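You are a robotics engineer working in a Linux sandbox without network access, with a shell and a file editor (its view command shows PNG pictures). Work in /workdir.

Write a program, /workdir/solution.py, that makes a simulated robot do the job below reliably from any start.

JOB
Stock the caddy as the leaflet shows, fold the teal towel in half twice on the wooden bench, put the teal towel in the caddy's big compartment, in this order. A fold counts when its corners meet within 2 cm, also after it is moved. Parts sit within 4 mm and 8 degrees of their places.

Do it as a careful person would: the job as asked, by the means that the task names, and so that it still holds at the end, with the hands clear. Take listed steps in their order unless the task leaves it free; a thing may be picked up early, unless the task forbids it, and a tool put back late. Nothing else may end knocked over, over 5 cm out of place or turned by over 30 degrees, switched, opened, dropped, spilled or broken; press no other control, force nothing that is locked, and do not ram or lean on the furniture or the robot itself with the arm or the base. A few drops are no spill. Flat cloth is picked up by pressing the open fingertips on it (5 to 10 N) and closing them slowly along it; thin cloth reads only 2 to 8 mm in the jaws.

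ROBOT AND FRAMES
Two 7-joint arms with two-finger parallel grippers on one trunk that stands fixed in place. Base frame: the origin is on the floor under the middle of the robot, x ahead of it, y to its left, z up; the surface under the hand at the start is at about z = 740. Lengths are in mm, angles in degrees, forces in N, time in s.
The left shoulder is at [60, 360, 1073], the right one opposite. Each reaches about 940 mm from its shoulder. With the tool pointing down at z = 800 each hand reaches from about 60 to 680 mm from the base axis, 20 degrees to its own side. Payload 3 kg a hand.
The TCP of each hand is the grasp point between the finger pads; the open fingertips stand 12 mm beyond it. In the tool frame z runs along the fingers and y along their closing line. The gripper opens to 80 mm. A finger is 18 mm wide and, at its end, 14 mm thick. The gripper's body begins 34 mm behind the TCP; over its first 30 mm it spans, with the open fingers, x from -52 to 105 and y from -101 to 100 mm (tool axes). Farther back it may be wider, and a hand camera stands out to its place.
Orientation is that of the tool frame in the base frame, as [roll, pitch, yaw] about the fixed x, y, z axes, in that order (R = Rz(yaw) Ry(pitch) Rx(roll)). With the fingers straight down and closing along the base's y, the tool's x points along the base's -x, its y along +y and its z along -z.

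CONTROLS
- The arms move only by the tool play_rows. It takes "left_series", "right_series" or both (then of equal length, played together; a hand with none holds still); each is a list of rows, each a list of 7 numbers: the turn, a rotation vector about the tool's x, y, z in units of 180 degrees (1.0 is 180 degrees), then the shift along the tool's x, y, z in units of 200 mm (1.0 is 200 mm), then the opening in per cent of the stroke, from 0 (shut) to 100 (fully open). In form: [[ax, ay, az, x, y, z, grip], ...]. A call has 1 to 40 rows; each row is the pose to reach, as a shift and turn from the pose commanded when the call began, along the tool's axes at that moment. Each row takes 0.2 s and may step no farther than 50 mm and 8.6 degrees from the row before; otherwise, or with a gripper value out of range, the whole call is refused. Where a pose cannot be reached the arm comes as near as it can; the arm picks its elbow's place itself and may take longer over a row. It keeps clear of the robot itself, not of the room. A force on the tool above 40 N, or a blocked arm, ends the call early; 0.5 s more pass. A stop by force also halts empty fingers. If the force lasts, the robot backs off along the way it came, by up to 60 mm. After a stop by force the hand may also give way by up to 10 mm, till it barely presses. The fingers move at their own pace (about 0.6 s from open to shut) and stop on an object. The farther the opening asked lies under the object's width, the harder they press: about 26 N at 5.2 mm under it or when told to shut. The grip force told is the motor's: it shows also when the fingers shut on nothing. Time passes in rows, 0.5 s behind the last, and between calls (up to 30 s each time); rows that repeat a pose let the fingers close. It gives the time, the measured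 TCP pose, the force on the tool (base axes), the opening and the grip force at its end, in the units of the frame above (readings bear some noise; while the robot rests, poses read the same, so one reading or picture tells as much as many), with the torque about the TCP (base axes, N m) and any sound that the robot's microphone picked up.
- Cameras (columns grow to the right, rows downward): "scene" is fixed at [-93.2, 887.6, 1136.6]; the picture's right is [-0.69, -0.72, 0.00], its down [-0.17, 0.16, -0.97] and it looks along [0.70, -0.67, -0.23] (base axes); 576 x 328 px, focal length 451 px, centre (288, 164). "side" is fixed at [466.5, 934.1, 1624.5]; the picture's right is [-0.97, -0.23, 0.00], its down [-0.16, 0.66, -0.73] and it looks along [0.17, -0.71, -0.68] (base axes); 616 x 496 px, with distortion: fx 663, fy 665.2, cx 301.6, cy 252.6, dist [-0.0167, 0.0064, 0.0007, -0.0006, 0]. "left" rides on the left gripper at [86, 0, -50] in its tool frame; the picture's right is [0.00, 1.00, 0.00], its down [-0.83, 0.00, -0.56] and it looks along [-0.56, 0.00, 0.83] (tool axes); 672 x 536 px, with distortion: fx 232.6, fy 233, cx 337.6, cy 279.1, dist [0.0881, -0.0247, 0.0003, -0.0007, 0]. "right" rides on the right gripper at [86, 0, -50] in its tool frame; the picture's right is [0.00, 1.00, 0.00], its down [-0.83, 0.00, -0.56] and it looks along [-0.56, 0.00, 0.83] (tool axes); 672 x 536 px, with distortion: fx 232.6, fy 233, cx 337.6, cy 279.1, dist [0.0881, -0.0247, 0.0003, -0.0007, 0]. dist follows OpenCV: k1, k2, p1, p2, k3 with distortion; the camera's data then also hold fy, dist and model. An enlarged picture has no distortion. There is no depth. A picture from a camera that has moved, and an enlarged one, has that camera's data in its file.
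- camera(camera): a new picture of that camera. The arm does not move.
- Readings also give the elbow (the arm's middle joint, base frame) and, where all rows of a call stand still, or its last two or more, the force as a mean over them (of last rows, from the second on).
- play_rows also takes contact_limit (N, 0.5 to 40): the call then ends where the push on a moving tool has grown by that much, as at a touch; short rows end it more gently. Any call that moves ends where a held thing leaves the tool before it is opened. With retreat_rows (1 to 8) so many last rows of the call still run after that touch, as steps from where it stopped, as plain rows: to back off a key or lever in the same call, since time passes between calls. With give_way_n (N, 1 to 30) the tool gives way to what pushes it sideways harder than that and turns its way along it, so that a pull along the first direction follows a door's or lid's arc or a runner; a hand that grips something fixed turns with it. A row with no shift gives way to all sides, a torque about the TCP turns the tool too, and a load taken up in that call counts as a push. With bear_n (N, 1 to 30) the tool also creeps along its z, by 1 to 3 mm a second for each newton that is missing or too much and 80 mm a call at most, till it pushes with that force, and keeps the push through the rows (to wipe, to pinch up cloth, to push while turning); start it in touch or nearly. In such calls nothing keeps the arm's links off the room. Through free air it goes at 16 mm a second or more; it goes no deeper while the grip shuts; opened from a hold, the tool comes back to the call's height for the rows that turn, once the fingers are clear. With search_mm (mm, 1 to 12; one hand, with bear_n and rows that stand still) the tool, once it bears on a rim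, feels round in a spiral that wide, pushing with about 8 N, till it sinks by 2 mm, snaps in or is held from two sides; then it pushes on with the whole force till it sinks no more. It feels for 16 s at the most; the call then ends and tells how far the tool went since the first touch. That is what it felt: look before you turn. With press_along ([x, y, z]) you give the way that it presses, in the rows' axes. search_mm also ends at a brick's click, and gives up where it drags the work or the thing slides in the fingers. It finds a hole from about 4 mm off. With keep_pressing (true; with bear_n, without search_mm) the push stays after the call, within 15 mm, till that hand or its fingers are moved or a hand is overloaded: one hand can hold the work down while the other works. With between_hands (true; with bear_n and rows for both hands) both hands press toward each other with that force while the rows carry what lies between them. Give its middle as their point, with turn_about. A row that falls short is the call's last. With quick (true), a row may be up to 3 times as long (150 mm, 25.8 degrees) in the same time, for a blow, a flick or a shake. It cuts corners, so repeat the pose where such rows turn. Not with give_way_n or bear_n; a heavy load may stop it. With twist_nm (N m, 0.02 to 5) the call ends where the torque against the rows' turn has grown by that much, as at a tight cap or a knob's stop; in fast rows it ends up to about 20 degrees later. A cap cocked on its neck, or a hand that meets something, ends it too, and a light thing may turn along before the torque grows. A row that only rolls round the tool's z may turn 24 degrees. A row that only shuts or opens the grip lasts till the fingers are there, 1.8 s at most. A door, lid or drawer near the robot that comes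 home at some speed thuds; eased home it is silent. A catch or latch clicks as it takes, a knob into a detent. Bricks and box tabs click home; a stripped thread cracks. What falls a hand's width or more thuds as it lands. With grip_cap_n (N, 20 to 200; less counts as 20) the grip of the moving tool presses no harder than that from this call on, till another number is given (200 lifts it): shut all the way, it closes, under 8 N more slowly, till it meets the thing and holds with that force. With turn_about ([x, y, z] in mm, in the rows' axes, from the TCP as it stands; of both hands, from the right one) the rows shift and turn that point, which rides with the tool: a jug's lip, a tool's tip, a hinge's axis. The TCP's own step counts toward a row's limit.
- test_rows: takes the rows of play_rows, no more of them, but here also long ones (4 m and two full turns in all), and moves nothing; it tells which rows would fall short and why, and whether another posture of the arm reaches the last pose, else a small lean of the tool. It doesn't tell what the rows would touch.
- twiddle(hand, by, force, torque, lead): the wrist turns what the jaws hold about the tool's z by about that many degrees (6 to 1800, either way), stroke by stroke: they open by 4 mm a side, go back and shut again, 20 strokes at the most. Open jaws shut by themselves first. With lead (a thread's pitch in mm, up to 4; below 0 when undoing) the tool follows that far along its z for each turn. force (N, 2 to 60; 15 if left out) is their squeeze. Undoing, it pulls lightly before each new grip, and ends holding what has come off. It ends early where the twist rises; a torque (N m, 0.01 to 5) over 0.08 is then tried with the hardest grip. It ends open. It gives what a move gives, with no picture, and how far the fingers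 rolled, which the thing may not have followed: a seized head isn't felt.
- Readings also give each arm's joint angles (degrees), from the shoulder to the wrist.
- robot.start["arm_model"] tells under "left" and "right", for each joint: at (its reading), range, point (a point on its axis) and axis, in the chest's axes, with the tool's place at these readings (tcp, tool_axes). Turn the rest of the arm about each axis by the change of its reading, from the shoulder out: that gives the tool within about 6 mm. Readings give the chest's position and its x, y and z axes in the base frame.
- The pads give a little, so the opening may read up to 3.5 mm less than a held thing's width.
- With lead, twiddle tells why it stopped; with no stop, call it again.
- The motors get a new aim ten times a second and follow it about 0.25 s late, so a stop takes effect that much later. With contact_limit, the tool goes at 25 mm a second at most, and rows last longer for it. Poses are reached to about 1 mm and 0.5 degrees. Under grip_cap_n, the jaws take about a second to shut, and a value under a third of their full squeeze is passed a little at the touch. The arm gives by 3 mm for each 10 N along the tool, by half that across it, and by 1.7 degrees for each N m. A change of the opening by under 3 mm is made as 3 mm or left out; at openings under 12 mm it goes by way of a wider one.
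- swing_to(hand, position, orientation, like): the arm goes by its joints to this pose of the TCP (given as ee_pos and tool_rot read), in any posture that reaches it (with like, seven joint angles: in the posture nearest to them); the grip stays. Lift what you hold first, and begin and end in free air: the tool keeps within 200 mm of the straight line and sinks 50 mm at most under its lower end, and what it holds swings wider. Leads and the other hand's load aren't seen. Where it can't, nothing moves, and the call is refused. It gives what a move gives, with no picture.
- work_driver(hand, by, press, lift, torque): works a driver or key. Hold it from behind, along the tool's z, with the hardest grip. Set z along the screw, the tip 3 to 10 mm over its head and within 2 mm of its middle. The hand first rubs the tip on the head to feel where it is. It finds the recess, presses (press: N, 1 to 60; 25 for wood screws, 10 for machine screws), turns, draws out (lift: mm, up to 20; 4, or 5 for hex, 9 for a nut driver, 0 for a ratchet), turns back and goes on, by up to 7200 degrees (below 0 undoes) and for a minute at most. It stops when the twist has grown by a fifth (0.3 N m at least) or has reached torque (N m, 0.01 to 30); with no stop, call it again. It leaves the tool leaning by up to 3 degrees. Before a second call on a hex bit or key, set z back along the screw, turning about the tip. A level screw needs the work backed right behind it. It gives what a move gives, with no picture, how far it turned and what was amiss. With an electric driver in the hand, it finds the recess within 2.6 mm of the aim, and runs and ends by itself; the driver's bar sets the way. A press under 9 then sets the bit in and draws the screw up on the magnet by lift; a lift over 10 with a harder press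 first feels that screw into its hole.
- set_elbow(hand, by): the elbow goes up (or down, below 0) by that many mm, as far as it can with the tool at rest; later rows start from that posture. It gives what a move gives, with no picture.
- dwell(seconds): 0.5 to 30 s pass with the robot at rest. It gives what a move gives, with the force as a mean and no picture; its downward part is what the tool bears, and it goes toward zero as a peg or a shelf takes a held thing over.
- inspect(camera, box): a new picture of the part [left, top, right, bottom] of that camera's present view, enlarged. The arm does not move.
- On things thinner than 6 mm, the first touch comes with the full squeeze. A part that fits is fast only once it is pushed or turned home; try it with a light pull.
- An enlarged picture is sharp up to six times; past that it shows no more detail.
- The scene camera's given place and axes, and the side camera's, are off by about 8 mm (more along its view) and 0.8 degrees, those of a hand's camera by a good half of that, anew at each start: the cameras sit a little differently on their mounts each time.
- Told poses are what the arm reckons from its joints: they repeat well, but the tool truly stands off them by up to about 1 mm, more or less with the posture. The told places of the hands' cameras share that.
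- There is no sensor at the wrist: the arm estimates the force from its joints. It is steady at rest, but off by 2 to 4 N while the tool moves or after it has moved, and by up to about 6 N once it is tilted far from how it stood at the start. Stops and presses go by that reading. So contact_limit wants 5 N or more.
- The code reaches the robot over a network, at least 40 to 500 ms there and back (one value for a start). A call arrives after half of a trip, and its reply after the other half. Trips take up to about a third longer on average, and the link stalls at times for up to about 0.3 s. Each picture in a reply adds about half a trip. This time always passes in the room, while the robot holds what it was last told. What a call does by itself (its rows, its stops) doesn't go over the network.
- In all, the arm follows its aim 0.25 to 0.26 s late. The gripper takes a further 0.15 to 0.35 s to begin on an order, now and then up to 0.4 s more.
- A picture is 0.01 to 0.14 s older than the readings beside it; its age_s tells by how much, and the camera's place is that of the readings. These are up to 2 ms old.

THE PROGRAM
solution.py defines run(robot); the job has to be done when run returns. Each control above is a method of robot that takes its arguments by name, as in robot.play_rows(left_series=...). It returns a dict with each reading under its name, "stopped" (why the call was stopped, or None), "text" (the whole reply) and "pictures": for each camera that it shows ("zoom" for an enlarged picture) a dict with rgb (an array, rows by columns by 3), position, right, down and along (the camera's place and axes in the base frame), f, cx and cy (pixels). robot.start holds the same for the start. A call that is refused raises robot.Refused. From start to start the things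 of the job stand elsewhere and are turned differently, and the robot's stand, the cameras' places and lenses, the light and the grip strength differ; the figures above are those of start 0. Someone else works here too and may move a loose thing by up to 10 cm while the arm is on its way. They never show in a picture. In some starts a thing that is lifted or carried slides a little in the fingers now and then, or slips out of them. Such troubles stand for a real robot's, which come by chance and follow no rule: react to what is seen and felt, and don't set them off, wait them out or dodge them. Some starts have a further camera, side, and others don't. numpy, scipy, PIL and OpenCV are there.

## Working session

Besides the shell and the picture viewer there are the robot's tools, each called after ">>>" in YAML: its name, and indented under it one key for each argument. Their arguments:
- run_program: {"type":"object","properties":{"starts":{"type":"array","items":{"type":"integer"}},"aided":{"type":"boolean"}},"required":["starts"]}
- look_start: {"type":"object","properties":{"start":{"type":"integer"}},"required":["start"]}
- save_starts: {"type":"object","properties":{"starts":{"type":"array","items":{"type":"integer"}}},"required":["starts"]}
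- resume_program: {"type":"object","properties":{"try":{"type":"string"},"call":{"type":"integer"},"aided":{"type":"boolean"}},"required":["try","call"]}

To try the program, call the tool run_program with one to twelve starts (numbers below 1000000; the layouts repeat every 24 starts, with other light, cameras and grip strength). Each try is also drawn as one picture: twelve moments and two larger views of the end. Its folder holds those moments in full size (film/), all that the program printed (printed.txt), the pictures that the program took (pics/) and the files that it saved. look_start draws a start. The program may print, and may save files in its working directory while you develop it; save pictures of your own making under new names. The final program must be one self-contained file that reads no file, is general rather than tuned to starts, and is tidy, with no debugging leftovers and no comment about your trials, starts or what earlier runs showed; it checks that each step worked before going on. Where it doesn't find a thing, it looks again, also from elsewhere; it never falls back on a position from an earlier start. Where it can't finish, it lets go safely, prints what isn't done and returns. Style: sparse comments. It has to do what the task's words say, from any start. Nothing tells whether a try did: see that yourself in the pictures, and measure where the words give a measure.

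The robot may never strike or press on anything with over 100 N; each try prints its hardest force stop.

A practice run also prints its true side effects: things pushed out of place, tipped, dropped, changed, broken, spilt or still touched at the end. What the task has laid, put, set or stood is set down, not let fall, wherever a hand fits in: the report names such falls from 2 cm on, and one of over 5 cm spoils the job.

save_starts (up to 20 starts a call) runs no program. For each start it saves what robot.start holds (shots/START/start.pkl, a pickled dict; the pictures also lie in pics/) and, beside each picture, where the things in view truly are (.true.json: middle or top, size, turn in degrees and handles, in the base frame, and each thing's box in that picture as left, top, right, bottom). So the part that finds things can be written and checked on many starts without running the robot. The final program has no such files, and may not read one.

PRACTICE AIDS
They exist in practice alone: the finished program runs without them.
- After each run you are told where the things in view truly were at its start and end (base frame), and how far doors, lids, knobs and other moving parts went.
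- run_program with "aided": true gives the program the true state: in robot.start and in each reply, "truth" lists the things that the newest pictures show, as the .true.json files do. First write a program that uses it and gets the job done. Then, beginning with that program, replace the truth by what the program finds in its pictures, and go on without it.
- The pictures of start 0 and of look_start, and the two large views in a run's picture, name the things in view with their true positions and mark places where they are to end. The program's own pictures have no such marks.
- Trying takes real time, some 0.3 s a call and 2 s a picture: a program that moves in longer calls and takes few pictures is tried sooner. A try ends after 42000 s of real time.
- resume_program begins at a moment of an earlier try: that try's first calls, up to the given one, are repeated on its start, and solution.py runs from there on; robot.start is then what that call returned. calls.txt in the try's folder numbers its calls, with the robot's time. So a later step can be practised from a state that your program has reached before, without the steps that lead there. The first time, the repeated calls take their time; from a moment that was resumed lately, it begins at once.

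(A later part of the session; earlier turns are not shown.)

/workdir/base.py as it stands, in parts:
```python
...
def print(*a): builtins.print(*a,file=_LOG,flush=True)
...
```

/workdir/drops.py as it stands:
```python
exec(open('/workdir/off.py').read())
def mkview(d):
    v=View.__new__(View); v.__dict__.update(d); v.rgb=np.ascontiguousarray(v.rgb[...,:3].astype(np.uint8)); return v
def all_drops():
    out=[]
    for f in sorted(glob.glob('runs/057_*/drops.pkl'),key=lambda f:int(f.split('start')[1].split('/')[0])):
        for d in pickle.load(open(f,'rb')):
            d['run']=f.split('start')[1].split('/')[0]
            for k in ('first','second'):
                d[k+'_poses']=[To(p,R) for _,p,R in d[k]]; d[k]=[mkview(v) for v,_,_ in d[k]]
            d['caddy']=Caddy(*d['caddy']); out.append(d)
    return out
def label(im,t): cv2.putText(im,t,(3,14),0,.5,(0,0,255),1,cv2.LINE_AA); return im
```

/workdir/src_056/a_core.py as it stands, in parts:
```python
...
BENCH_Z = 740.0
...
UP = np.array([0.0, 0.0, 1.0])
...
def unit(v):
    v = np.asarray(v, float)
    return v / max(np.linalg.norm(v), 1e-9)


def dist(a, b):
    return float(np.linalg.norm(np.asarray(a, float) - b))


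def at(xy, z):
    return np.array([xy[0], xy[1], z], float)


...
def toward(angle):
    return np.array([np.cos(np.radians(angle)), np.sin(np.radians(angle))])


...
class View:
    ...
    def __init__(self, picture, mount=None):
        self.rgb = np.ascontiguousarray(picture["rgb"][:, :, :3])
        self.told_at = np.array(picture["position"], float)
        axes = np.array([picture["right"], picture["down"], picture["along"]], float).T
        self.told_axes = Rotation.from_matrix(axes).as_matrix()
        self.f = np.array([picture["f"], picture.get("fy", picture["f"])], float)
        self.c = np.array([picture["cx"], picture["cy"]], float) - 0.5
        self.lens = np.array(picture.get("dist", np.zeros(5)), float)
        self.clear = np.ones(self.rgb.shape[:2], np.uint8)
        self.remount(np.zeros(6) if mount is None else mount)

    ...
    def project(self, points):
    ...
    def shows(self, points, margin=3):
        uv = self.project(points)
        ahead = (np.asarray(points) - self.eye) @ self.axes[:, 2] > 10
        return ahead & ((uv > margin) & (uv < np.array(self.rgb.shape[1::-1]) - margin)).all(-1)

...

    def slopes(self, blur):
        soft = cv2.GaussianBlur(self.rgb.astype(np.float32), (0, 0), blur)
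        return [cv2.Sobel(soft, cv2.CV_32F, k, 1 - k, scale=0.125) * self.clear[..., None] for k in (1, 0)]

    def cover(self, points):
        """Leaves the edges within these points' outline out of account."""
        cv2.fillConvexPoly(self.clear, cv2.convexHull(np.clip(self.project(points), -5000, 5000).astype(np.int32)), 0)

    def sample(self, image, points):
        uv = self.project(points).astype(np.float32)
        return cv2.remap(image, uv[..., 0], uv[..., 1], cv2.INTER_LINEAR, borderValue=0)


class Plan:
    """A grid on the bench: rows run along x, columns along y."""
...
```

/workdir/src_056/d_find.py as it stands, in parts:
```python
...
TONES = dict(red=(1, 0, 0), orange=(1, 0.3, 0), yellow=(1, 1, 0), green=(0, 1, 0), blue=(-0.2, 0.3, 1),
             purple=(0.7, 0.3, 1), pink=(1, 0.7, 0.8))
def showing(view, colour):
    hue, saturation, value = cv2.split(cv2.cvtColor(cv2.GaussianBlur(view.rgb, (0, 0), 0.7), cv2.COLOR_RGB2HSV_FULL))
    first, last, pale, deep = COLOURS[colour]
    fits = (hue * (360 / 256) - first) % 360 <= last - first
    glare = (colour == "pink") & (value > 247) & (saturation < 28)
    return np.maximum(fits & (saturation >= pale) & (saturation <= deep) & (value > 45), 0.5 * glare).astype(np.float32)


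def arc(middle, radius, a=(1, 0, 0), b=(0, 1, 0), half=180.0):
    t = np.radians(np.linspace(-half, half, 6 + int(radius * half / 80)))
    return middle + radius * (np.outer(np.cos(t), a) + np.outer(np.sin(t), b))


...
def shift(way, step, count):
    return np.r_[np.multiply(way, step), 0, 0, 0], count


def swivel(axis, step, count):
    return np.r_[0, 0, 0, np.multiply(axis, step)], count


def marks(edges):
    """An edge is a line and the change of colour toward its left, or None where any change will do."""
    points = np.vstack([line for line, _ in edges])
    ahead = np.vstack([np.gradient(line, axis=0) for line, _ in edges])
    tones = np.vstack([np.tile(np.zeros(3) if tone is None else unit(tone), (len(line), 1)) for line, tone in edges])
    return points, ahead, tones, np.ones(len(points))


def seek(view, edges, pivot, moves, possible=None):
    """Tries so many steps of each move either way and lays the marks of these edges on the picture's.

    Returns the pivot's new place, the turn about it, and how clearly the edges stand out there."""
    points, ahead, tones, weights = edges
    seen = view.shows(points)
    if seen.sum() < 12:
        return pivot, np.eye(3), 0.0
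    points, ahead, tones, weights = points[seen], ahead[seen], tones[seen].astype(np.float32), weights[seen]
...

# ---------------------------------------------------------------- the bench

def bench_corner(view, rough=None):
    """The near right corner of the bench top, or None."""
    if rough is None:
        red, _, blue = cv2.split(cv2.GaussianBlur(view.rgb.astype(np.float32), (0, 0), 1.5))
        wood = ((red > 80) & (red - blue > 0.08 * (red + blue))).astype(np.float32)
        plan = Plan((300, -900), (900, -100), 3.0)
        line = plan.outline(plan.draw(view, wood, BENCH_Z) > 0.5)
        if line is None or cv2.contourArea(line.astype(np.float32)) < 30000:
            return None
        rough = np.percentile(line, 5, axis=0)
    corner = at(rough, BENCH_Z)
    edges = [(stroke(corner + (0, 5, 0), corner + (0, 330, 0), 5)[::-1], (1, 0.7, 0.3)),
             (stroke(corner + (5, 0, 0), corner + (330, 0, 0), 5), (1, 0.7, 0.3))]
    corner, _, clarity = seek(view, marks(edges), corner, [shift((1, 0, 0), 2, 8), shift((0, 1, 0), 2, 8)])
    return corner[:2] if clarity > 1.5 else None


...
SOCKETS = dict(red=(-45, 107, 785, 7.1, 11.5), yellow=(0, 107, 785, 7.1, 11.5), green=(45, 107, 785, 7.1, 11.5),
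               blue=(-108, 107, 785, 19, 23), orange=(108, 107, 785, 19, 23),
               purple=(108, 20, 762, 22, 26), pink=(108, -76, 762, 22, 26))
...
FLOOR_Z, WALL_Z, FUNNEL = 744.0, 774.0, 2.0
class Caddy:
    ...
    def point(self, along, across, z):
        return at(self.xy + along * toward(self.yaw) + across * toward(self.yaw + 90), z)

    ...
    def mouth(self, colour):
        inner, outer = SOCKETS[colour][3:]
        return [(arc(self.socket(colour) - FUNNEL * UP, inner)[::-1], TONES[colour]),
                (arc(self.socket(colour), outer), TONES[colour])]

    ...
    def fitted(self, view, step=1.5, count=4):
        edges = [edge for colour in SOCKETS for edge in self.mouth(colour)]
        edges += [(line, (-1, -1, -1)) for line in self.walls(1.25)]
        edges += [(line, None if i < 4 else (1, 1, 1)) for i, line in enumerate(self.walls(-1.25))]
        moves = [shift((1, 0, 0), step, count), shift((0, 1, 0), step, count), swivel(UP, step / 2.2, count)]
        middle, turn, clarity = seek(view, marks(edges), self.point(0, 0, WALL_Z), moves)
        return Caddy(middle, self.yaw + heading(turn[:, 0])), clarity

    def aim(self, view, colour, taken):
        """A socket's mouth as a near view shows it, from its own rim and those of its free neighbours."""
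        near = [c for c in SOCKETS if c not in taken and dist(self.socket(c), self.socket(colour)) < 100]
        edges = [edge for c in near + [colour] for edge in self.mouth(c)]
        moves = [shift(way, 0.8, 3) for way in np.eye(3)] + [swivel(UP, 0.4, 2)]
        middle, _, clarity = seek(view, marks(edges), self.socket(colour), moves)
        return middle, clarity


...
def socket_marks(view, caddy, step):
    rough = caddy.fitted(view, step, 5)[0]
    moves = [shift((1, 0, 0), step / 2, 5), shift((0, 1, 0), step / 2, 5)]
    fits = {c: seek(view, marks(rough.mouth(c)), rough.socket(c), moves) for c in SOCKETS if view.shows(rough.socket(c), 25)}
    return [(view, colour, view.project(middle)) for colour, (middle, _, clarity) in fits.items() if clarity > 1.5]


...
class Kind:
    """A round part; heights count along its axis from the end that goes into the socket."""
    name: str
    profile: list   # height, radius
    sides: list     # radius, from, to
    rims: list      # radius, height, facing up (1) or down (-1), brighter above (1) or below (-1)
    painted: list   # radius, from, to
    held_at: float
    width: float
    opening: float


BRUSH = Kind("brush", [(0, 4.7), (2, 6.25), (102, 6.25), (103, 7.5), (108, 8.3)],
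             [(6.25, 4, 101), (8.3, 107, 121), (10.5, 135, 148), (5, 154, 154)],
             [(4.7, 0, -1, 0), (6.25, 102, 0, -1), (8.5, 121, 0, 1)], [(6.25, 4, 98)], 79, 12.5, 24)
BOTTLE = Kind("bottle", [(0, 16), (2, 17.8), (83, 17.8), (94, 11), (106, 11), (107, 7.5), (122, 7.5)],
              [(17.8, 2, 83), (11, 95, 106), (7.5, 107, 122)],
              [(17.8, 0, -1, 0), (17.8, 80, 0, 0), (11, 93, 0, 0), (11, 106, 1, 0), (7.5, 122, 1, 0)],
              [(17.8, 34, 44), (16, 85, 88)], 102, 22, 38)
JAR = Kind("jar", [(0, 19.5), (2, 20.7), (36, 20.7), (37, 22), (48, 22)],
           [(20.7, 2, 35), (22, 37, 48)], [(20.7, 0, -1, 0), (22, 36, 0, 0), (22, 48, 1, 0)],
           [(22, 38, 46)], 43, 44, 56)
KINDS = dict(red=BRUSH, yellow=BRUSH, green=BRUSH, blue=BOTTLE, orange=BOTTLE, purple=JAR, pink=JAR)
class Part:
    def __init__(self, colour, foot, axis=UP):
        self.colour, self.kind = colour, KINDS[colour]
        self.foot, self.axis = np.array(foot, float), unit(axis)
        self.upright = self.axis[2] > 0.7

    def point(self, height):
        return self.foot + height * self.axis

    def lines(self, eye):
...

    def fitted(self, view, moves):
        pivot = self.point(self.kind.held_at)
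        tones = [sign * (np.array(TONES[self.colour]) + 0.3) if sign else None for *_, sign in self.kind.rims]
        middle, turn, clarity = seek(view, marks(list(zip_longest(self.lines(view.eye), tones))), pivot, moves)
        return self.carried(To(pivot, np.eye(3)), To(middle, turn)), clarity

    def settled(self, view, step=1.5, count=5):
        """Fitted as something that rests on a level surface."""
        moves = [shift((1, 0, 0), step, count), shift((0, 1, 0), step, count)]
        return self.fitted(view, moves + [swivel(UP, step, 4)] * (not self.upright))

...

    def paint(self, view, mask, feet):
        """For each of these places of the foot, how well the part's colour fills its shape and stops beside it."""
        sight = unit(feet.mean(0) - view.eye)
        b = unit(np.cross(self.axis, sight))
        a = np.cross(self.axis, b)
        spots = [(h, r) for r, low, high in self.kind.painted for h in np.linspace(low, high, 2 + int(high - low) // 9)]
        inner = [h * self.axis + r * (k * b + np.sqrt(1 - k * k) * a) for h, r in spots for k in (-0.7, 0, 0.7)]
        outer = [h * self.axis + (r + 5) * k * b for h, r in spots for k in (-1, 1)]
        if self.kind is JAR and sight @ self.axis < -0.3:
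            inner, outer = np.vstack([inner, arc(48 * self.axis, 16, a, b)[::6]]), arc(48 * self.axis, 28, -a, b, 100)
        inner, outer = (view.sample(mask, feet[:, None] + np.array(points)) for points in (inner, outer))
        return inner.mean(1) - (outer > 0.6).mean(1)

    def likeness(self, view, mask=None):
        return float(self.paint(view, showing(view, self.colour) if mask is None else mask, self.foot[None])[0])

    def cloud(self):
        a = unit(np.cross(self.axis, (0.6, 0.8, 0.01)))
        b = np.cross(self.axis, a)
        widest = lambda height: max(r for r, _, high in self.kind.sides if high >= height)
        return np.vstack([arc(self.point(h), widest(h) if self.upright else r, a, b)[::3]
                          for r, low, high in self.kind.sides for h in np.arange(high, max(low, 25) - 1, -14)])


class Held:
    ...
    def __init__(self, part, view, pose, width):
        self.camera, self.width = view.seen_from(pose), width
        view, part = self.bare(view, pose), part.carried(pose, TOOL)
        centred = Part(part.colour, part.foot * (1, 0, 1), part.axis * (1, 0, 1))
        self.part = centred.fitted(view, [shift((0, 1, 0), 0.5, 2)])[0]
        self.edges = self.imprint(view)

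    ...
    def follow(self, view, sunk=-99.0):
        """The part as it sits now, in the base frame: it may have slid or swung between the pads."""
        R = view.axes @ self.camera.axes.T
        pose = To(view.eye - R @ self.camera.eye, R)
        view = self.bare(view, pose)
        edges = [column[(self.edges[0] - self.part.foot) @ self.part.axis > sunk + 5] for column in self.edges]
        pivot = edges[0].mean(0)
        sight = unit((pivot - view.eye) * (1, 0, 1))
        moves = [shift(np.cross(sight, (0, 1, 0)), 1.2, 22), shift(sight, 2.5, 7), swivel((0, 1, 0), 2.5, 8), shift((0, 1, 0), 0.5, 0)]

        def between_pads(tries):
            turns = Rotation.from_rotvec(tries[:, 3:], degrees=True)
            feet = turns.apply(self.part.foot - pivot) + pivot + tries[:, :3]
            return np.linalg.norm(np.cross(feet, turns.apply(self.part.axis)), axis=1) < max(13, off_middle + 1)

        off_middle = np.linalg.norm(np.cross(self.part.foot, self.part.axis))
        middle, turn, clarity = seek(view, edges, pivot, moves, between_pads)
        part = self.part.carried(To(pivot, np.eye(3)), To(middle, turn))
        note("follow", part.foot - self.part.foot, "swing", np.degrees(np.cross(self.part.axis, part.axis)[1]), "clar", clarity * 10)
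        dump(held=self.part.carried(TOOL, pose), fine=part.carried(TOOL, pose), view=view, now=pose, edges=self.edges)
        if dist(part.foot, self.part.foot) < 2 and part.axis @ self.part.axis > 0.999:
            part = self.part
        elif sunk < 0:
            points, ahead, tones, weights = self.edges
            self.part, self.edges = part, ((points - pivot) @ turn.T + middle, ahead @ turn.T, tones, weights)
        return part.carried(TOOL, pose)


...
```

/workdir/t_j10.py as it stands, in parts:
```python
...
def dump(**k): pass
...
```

View /workdir/pics/a.jpg

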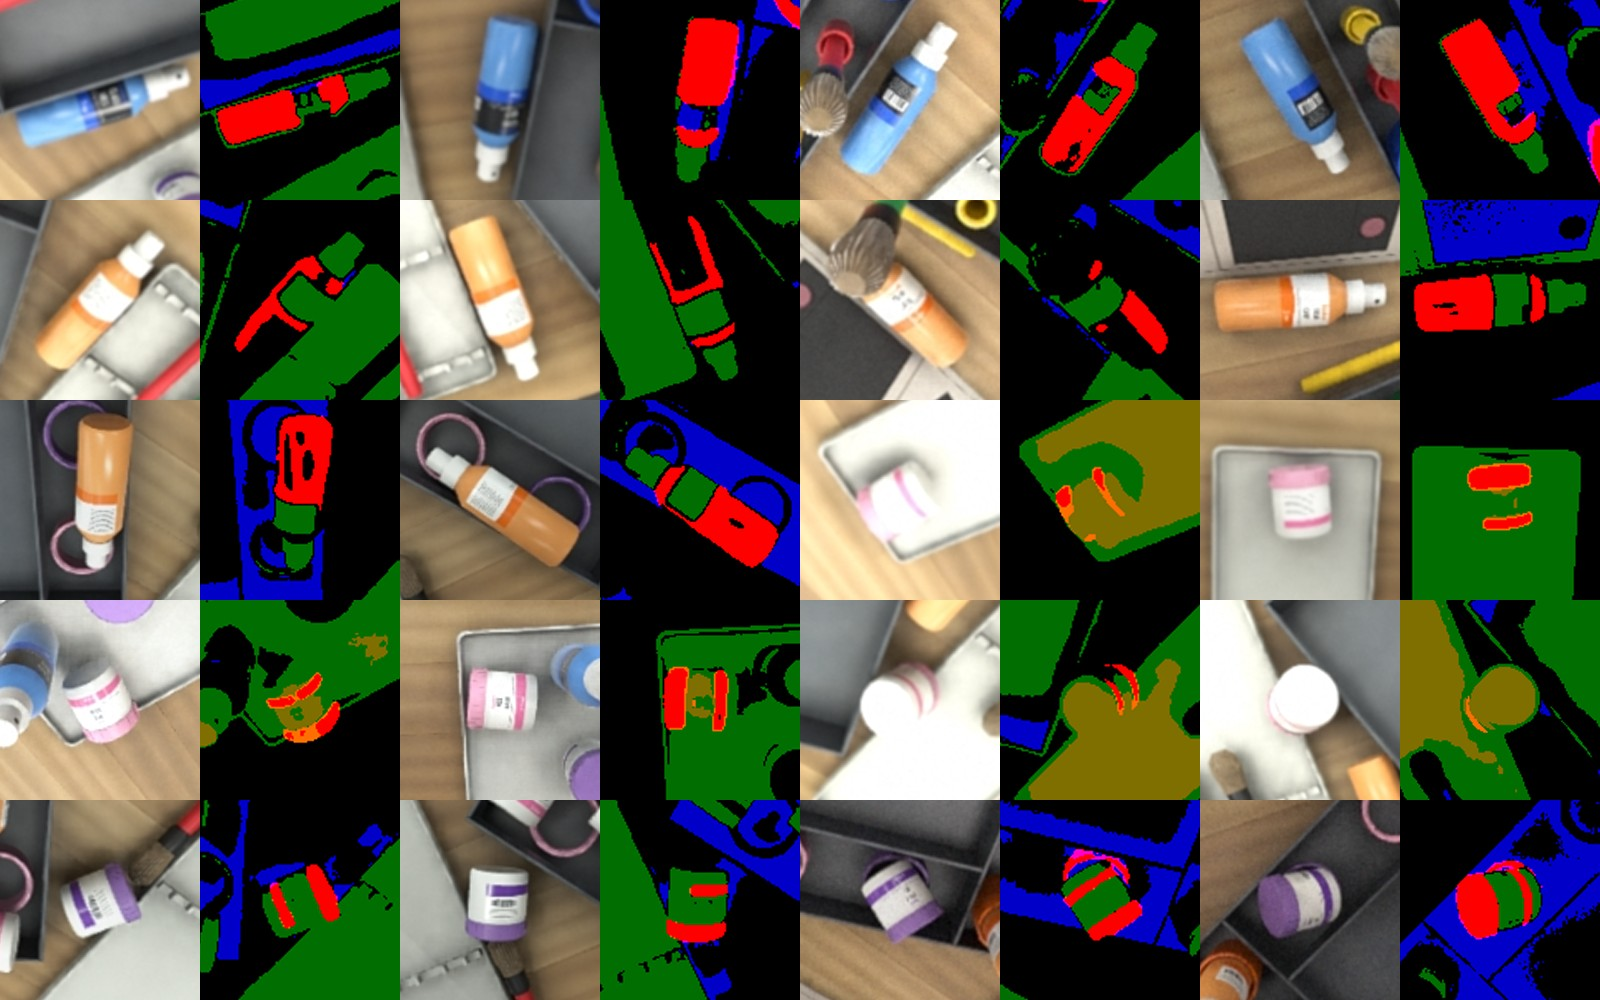

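```bash
cd /workdir && python3 - <<'E'
p='src/d_find.py'; s=open(p).read()
old=s[s.index('def seek('):s.index('# ---------------------------------------------------------------- the bench')]
new='''class Sight:
    """The marks of some edges that a view shows."""

    def __init__(self, view, edges):
        seen = view.shows(edges[0])
        self.view, (self.points, ahead, self.tones, self.weights) = view, [column[seen] for column in edges]
        along = view.project(self.points + 0.1 * ahead) - view.project(self.points)
        self.along = (along / np.maximum(np.linalg.norm(along, axis=1, keepdims=True), 1e-9)).astype(np.float32)

    def scores(self, pivot, tries, blur):
        turns = Rotation.from_rotvec(tries[:, 3:], degrees=True).as_matrix()
        q = self.view.project((self.points - pivot) @ turns.transpose(0, 2, 1) + (pivot + tries[:, :3])[:, None])
        du, dv = (cv2.remap(s, q.astype(np.float32), None, cv2.INTER_LINEAR) for s in self.view.slopes(blur))
        change = du * self.along[:, 1:] - dv * self.along[:, :1]
        size = np.where(self.tones.any(1), (change * self.tones.astype(np.float32)).sum(2), np.linalg.norm(change, axis=2))
        return np.sqrt(np.maximum(size, 0)) @ self.weights

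    def clarity(self, pivot, best):
        astray = [np.r_[self.view.axes[:, :2] @ toward(angle) * 7, 0, 0, 0] for angle in range(0, 360, 30)]
        fit, *others = self.scores(pivot, best + np.array([np.zeros(6), *astray]), 0.6)
        return float(fit / max(np.median(others), 1e-6))


def seek(sights, pivot, moves, possible=None):
    """Tries so many steps of each move either way and lays the sights' marks on their pictures' edges.

    Returns the pivot's new place, the turn about it, and how clearly the edges stand out there."""
    sights = [sight for sight in sights if len(sight.points) >= 12]
    if not sights:
        return pivot, np.eye(3), 0.0
    steps, counts = np.array([m[0] for m in moves]), [m[1] for m in moves]
    pixels_per_step = np.linalg.norm(steps[0, :3]) * sights[0].view.f[0] / dist(pivot, sights[0].view.eye)
    best = np.zeros(6)
    for scale in (1, 0.45, 0.2, 0.08):
        grid = np.stack(np.meshgrid(*[np.arange(-n, n + 1) for n in counts]), -1).reshape(-1, len(moves))
        tries = best + scale * grid @ steps
        tries = tries if possible is None else tries[possible(tries)]
        scores = sum(sight.scores(pivot, tries, max(0.6, 0.4 * scale * pixels_per_step)) for sight in sights)
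        best, counts = tries[scores.argmax()], [2] * len(moves)
    clarity = float(np.mean([sight.clarity(pivot, best) for sight in sights]))
    return pivot + best[:3], Rotation.from_rotvec(best[3:], degrees=True).as_matrix(), clarity


'''
s=s.replace(old,new)
s=s.replace("seek(view, marks(edges), corner,","seek([Sight(view, marks(edges))], corner,")
s=s.replace("seek(view, marks(edges), self.point(0, 0, WALL_Z), moves)","seek([Sight(view, marks(edges))], self.point(0, 0, WALL_Z), moves)")
s=s.replace("seek(view, marks(edges), self.socket(colour), moves)","seek([Sight(view, marks(edges))], self.socket(colour), moves)")
s=s.replace("seek(view, marks(rough.mouth(c)), rough.socket(c), moves)","seek([Sight(view, marks(rough.mouth(c)))], rough.socket(c), moves)")
s=s.replace("seek(view, edges, pivot, moves, between_pads)","seek([Sight(view, edges)], pivot, moves, between_pads)")
s=s.replace('''    def fitted(self, view, moves):
        pivot = self.point(self.kind.held_at)
        tones = [sign * (np.array(TONES[self.colour]) + 0.3) if sign else None for *_, sign in self.kind.rims]
        middle, turn, clarity = seek(view, marks(list(zip_longest(self.lines(view.eye), tones))), pivot, moves)
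''','''    def fitted(self, views, moves, height=None):
        pivot = self.point(height or self.kind.held_at)
        tones = [sign * (np.array(TONES[self.colour]) + 0.3) if sign else None for *_, sign in self.kind.rims]
        sights = [Sight(view, marks(list(zip_longest(self.lines(view.eye), tones)))) for view in views]
        middle, turn, clarity = seek(sights, pivot, moves)
''')
s=s.replace("return self.fitted(view, moves + [swivel(UP, step, 4)] * (not self.upright))","return self.fitted([view], moves + [swivel(UP, step, 4)] * (not self.upright))")
s=s.replace("centred.fitted(view, [shift","centred.fitted([view], [shift")
s=s.replace('''    painted: list   # radius, from, to
''','''    painted: list   # radius, from, to
    bands: list     # radius, from, to, shade
''')
s=s.replace("[(6.25, 4, 98)], 79, 12.5, 24)","[(6.25, 4, 98)],\n             [(8, 106, 118, BLACK)], 79, 12.5, 24)")
s=s.replace("[(17.8, 34, 44), (16, 85, 88)], 102, 22, 38)","[(17.8, 34, 44), (16, 85, 88)], [(17.8, 5, 30, OWN), (11, 97, 104, WHITE), (7.5, 110, 119, WHITE)], 102, 22, 38)")
s=s.replace("[(22, 38, 46)], 43, 44, 56)","[(22, 38, 46)], [(20.7, 17, 32, WHITE)], 43, 44, 56)")
s=s.replace('''BRUSH = Kind(''','''OWN, WHITE, BLACK = range(3)
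BRUSH = Kind(''')
s=s.replace("self.upright = self.axis[2] > 0.7","self.upright = self.axis[2] > 0.99")
old=s[s.index('    def paint(self'):s.index('    def likeness(')]
new='''    def surface(self, eye, bands):
        """Points on these bands that face the eye, and points just beside them; both told from the foot."""
        b = unit(np.cross(self.axis, self.foot - eye))
        a = np.cross(self.axis, b)
        spots = [(h, r) for r, low, high in bands for h in np.linspace(low, high, 2 + int(high - low) // 9)]
        inner = [h * self.axis + r * (k * b + np.sqrt(1 - k * k) * a) for h, r in spots for k in (-0.7, 0, 0.7)]
        outer = [h * self.axis + (r + 5) * k * b for h, r in spots for k in (-1, 1)]
        if bands is JAR.painted and unit(eye - self.foot) @ self.axis > 0.3:
            inner, outer = np.vstack([inner, arc(48 * self.axis, 16, a, b)[::6]]), arc(48 * self.axis, 28, -a, b, 100)
        return np.array(inner), np.array(outer)

    def paint(self, view, mask, feet):
        """For each of these places of the foot, how well the part's colour fills its shape and stops beside it."""
        inner, outer = (view.sample(mask, feet[:, None] + points) for points in self.surface(view.eye, self.kind.painted))
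        return inner.mean(1) - (outer > 0.6).mean(1)

    def resemblance(self, view, shades, feet):
        """The same, with the part's white and black bands."""
        bands = [view.sample(shades[shade], feet[:, None] + self.surface(view.eye, [band])[0]).mean(1) for *band, shade in self.kind.bands]
        return self.paint(view, shades[OWN], feet) + 0.5 * np.mean(bands, axis=0)

'''
s=s.replace(old,new)
s+='''

def shades_in(view, colour, caddy):
    """Where a view shows a part's own colour, white and black. On the part's socket, its colour says little."""
    own, socket = showing(view, colour), np.zeros_like(view.clear)
    rings = np.vstack([arc(at(caddy.socket(colour), z), SOCKETS[colour][4] + 2) for z in (FLOOR_Z, SOCKETS[colour][2])])
    if view.shows(rings, -150).all():
        cv2.fillConvexPoly(socket, cv2.convexHull(view.project(rings).astype(np.int32)), 1)
    _, saturation, value = cv2.split(cv2.cvtColor(view.rgb, cv2.COLOR_RGB2HSV))
    white, black = (saturation < 45) & (value > 130), (value < 85) & (saturation < 110)
    return own * (1 - np.float32(0.6) * socket), white.astype(np.float32), black.astype(np.float32)


def square_to(axis):
    a = unit(np.cross(axis, (0.6, 0.8, 0.01)))
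    return a, np.cross(axis, a)


def locate(views, colour, caddy, near):
    """How a part lies that these views show near a place, and how well it fits there."""
    kind, shades = KINDS[colour], [shades_in(view, colour, caddy) for view in views]
    plan = Plan(near - 250, near + 250, 4.0)
    cells = np.stack([np.dstack([plan.xy, np.full(plan.xy.shape[:2], z)]) for z in range(746, 850, 4)]).reshape(-1, len(plan.xy), 3)
    votes = sum(view.sample(s[OWN], cells) ** 2 for view, s in zip(views, shades))
    cells, votes = cells[votes > 1.1], votes[votes > 1.1]
    if not len(cells):
        return 0.0, None
    cells = cells[np.argsort(-votes)[:max(400, (votes > 2.5).sum())]]
    cells = cells[::len(cells) // 400 + 1]
    radius, low, high = kind.painted[0]
    middle, guesses = (low + high) / 2, []
    slopes = range(-90, 91, 15) if kind is JAR else (-30, -20, -10, 0, 10, 20, 30, 45, 60, 75, 90)
    for slope in np.radians(slopes):
        for angle in np.linspace(0, 360, int(np.cos(slope) * (24 if kind is JAR else 40)) + 1, endpoint=False):
            axis = at(toward(angle) * np.cos(slope), np.sin(slope))
            feet = cells - middle * axis
            feet = feet[feet[:, 2] + min(0, kind.profile[-1][0] * axis[2]) - radius * np.cos(slope) > BENCH_Z - 8]
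            if len(feet):
                part = Part(colour, np.median(feet, 0), axis)
                scores = sum(part.resemblance(view, s, feet) for view, s in zip(views, shades))
                guesses.append((scores.max(), Part(colour, feet[scores.argmax()], axis)))
    tried, fits = [], []
    for _, part in sorted(guesses, key=lambda g: -g[0]):
        if len(tried) < 5 and all(part.axis @ other.axis < 0.9 or dist(part.foot, other.foot) > 25 for other in tried):
            tried.append(part)
            for step, count in ((2.0, 3), (1.0, 2)):
                part = part.fitted(views, [shift(way, step, count) for way in np.eye(3)], middle)[0]
                part, clarity = part.fitted(views, [swivel(way, 1.5 * step, 4) for way in square_to(part.axis)], middle)
            alike = np.mean([part.resemblance(view, s, part.foot[None]) for view, s in zip(views, shades)])
            note("  guess", _ / len(views) * 10, part.foot, part.axis * 10, clarity * 10, alike * 10)
            fits.append((clarity + alike, part))
    return max(fits, key=lambda f: f[0], default=(0.0, None))
'''
s=s.replace('''        a = unit(np.cross(self.axis, (0.6, 0.8, 0.01)))
        b = np.cross(self.axis, a)
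        widest''','''        a, b = square_to(self.axis)
        widest''')
open(p,'w').write(s)
p='src/a_core.py'; s=open(p).read()
s=s.replace('''    def slopes(self, blur):
        soft = cv2.GaussianBlur(self.rgb.astype(np.float32), (0, 0), blur)
        return [cv2.Sobel(soft, cv2.CV_32F, k, 1 - k, scale=0.125) * self.clear[..., None] for k in (1, 0)]
''','''    def slopes(self, blur):
        blur = round(blur, 1)
        if blur not in self.known_slopes:
            soft = cv2.GaussianBlur(self.rgb.astype(np.float32), (0, 0), blur)
            self.known_slopes[blur] = [cv2.Sobel(soft, cv2.CV_32F, k, 1 - k, scale=0.125) * self.clear[..., None] for k in (1, 0)]
        return self.known_slopes[blur]
''')
s=s.replace('''        self.clear = np.ones(self.rgb.shape[:2], np.uint8)
''','''        self.clear, self.known_slopes = np.ones(self.rgb.shape[:2], np.uint8), {}
''')
s=s.replace('''        """Leaves the edges within these points' outline out of account."""
''','''        """Leaves the edges within these points' outline out of account."""
        self.known_slopes = {}
''')
open(p,'w').write(s)
E
sed -i 's/v.__dict__.update(d); /v.__dict__.update(d); v.known_slopes={}; /' drops.py
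cat > t_d2.py <<'E'
exec(open('drops.py').read())
import time
cv2.setNumThreads(1)
D=all_drops(); CEN={"brush": 77, "bottle": 61, "jar": 24}
idx=[int(a) for a in sys.argv[2:]]
if len(idx)==1 and idx[0]<0: idx=range(-idx[0]-1,len(D),2)
else:
    def note(*w): print(*[np.round(x,1) if not isinstance(x,str) else x for x in w])
for i in idx:
    d=D[i]; t=d['truth']; t0=time.time(); which=sys.argv[1] if d[sys.argv[1]] else 'first'
    sc,p=locate(d[which],d['colour'],d['caddy'],d['lost'][:2] if which=='first' else np.array(t['centre'][:2]))
    if p is None: print(i,d['colour'],'NONE'); continue
    c=p.point(CEN[p.kind.name]); tl=np.degrees(np.arccos(p.axis[2]))
    print(i,d['colour'],len(d[which]),'score %.2f'%sc,'err %.1f'%dist(c,t['centre']),'tilt %.0f/%d'%(tl,t['tilt']),'%.0fs'%(time.time()-t0),flush=True)
    pickle.dump((p.foot,p.axis),open(f'/tmp/loc{i}.pkl','wb'))
E
export OMP_NUM_THREADS=1 OPENBLAS_NUM_THREADS=1; (python3 t_d2.py first -1 > /tmp/a.txt &  python3 t_d2.py first -2 > /tmp/b.txt; wait); sort -n /tmp/a.txt /tmp/b.txt | paste - - | column -t
```

```text
bash: column: command not found
```

```bash
cd /workdir; sort -n /tmp/a.txt /tmp/b.txt; wc -l src/*.py
```

```text
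0 green 3 score 3.11 err 1.8 tilt 108/107 3s
1 red 4 score 3.72 err 2.0 tilt 104/104 5s
2 blue 3 score 2.85 err 3.4 tilt 90/90 3s
3 pink 4 score 2.55 err 6.1 tilt 70/88 2s
4 yellow 4 score 3.85 err 0.7 tilt 73/74 4s
5 pink 4 score 2.61 err 8.4 tilt 40/25 2s
6 yellow 4 score 3.39 err 3.2 tilt 96/92 4s
7 blue 3 score 2.24 err 14.8 tilt 5/0 3s
8 pink 4 score 3.28 err 1.8 tilt 0/0 3s
9 red 4 score 3.54 err 2.0 tilt 91/90 3s
10 green 4 score 3.30 err 2.6 tilt 90/90 5s
11 orange 4 score 1.76 err 53.7 tilt 30/90 3s
12 pink 4 score 2.47 err 2.4 tilt 153/151 2s
13 green 4 score 3.32 err 0.7 tilt 90/90 3s
14 red 4 score 3.78 err 1.2 tilt 102/102 3s
15 blue 4 score 1.83 err 15.7 tilt 14/0 4s
16 purple 3 score 3.38 err 1.1 tilt 60/60 1s
17 red 4 score 3.05 err 1.2 tilt 88/88 2s
18 orange 3 score 1.73 err 17.8 tilt 30/0 3s
19 purple 4 score 2.16 err 43.5 tilt 168/0 2s
20 pink 4 score 3.22 err 32.7 tilt 167/0 2s
21 yellow 4 score 1.59 err 889.4 tilt 98/88 2s
22 blue 3 score 2.74 err 10.7 tilt 1/0 2s
23 pink 4 score 2.79 err 8.0 tilt 76/88 2s
24 yellow 4 score 3.56 err 1.7 tilt 108/108 4s
25 orange 3 score 2.52 err 1.3 tilt 90/90 2s
26 purple 4 score 3.08 err 0.2 tilt 41/39 2s
27 pink 4 score 2.66 err 35.7 tilt 149/0 2s
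28 green 4 score 3.03 err 4.0 tilt 83/86 4s
29 red 4 score 2.48 err 1.5 tilt 0/0 3s
30 blue 4 score 3.28 err 0.9 tilt 90/90 4s
31 pink 4 score 3.18 err 27.1 tilt 171/0 2s
32 purple 4 score 2.92 err 7.9 tilt 24/0 2s
33 red 4 score 3.25 err 2.4 tilt 89/88 3s
34 green 4 score 2.72 err 8.0 tilt 100/88 3s
35 orange 4 score 2.46 err 41.7 tilt 86/97 4s
36 pink 4 score 3.73 err 1.1 tilt 93/96 2s
37 purple 4 score 3.30 err 2.5 tilt 84/88 2s
38 red 3 score 2.41 err 6.5 tilt 100/88 2s
39 green 4 score 3.28 err 1.9 tilt 89/88 3s
40 orange 3 score 2.44 err 3.2 tilt 0/0 2s
41 yellow 4 score 2.98 err 1.0 tilt 88/88 3s
42 orange 3 score 2.91 err 1.2 tilt 0/0 2s
43 purple 4 score 2.16 err 47.5 tilt 167/0 2s
44 pink 4 score 2.42 err 58.5 tilt 177/25 2s
  168 src/a_core.py
  207 src/b_hands.py
  139 src/c_outline.py
  462 src/d_find.py
   73 src/e_room.py
  377 src/f_stock.py
  517 src/g_towel.py
   31 src/h_run.py
 1974 total
```

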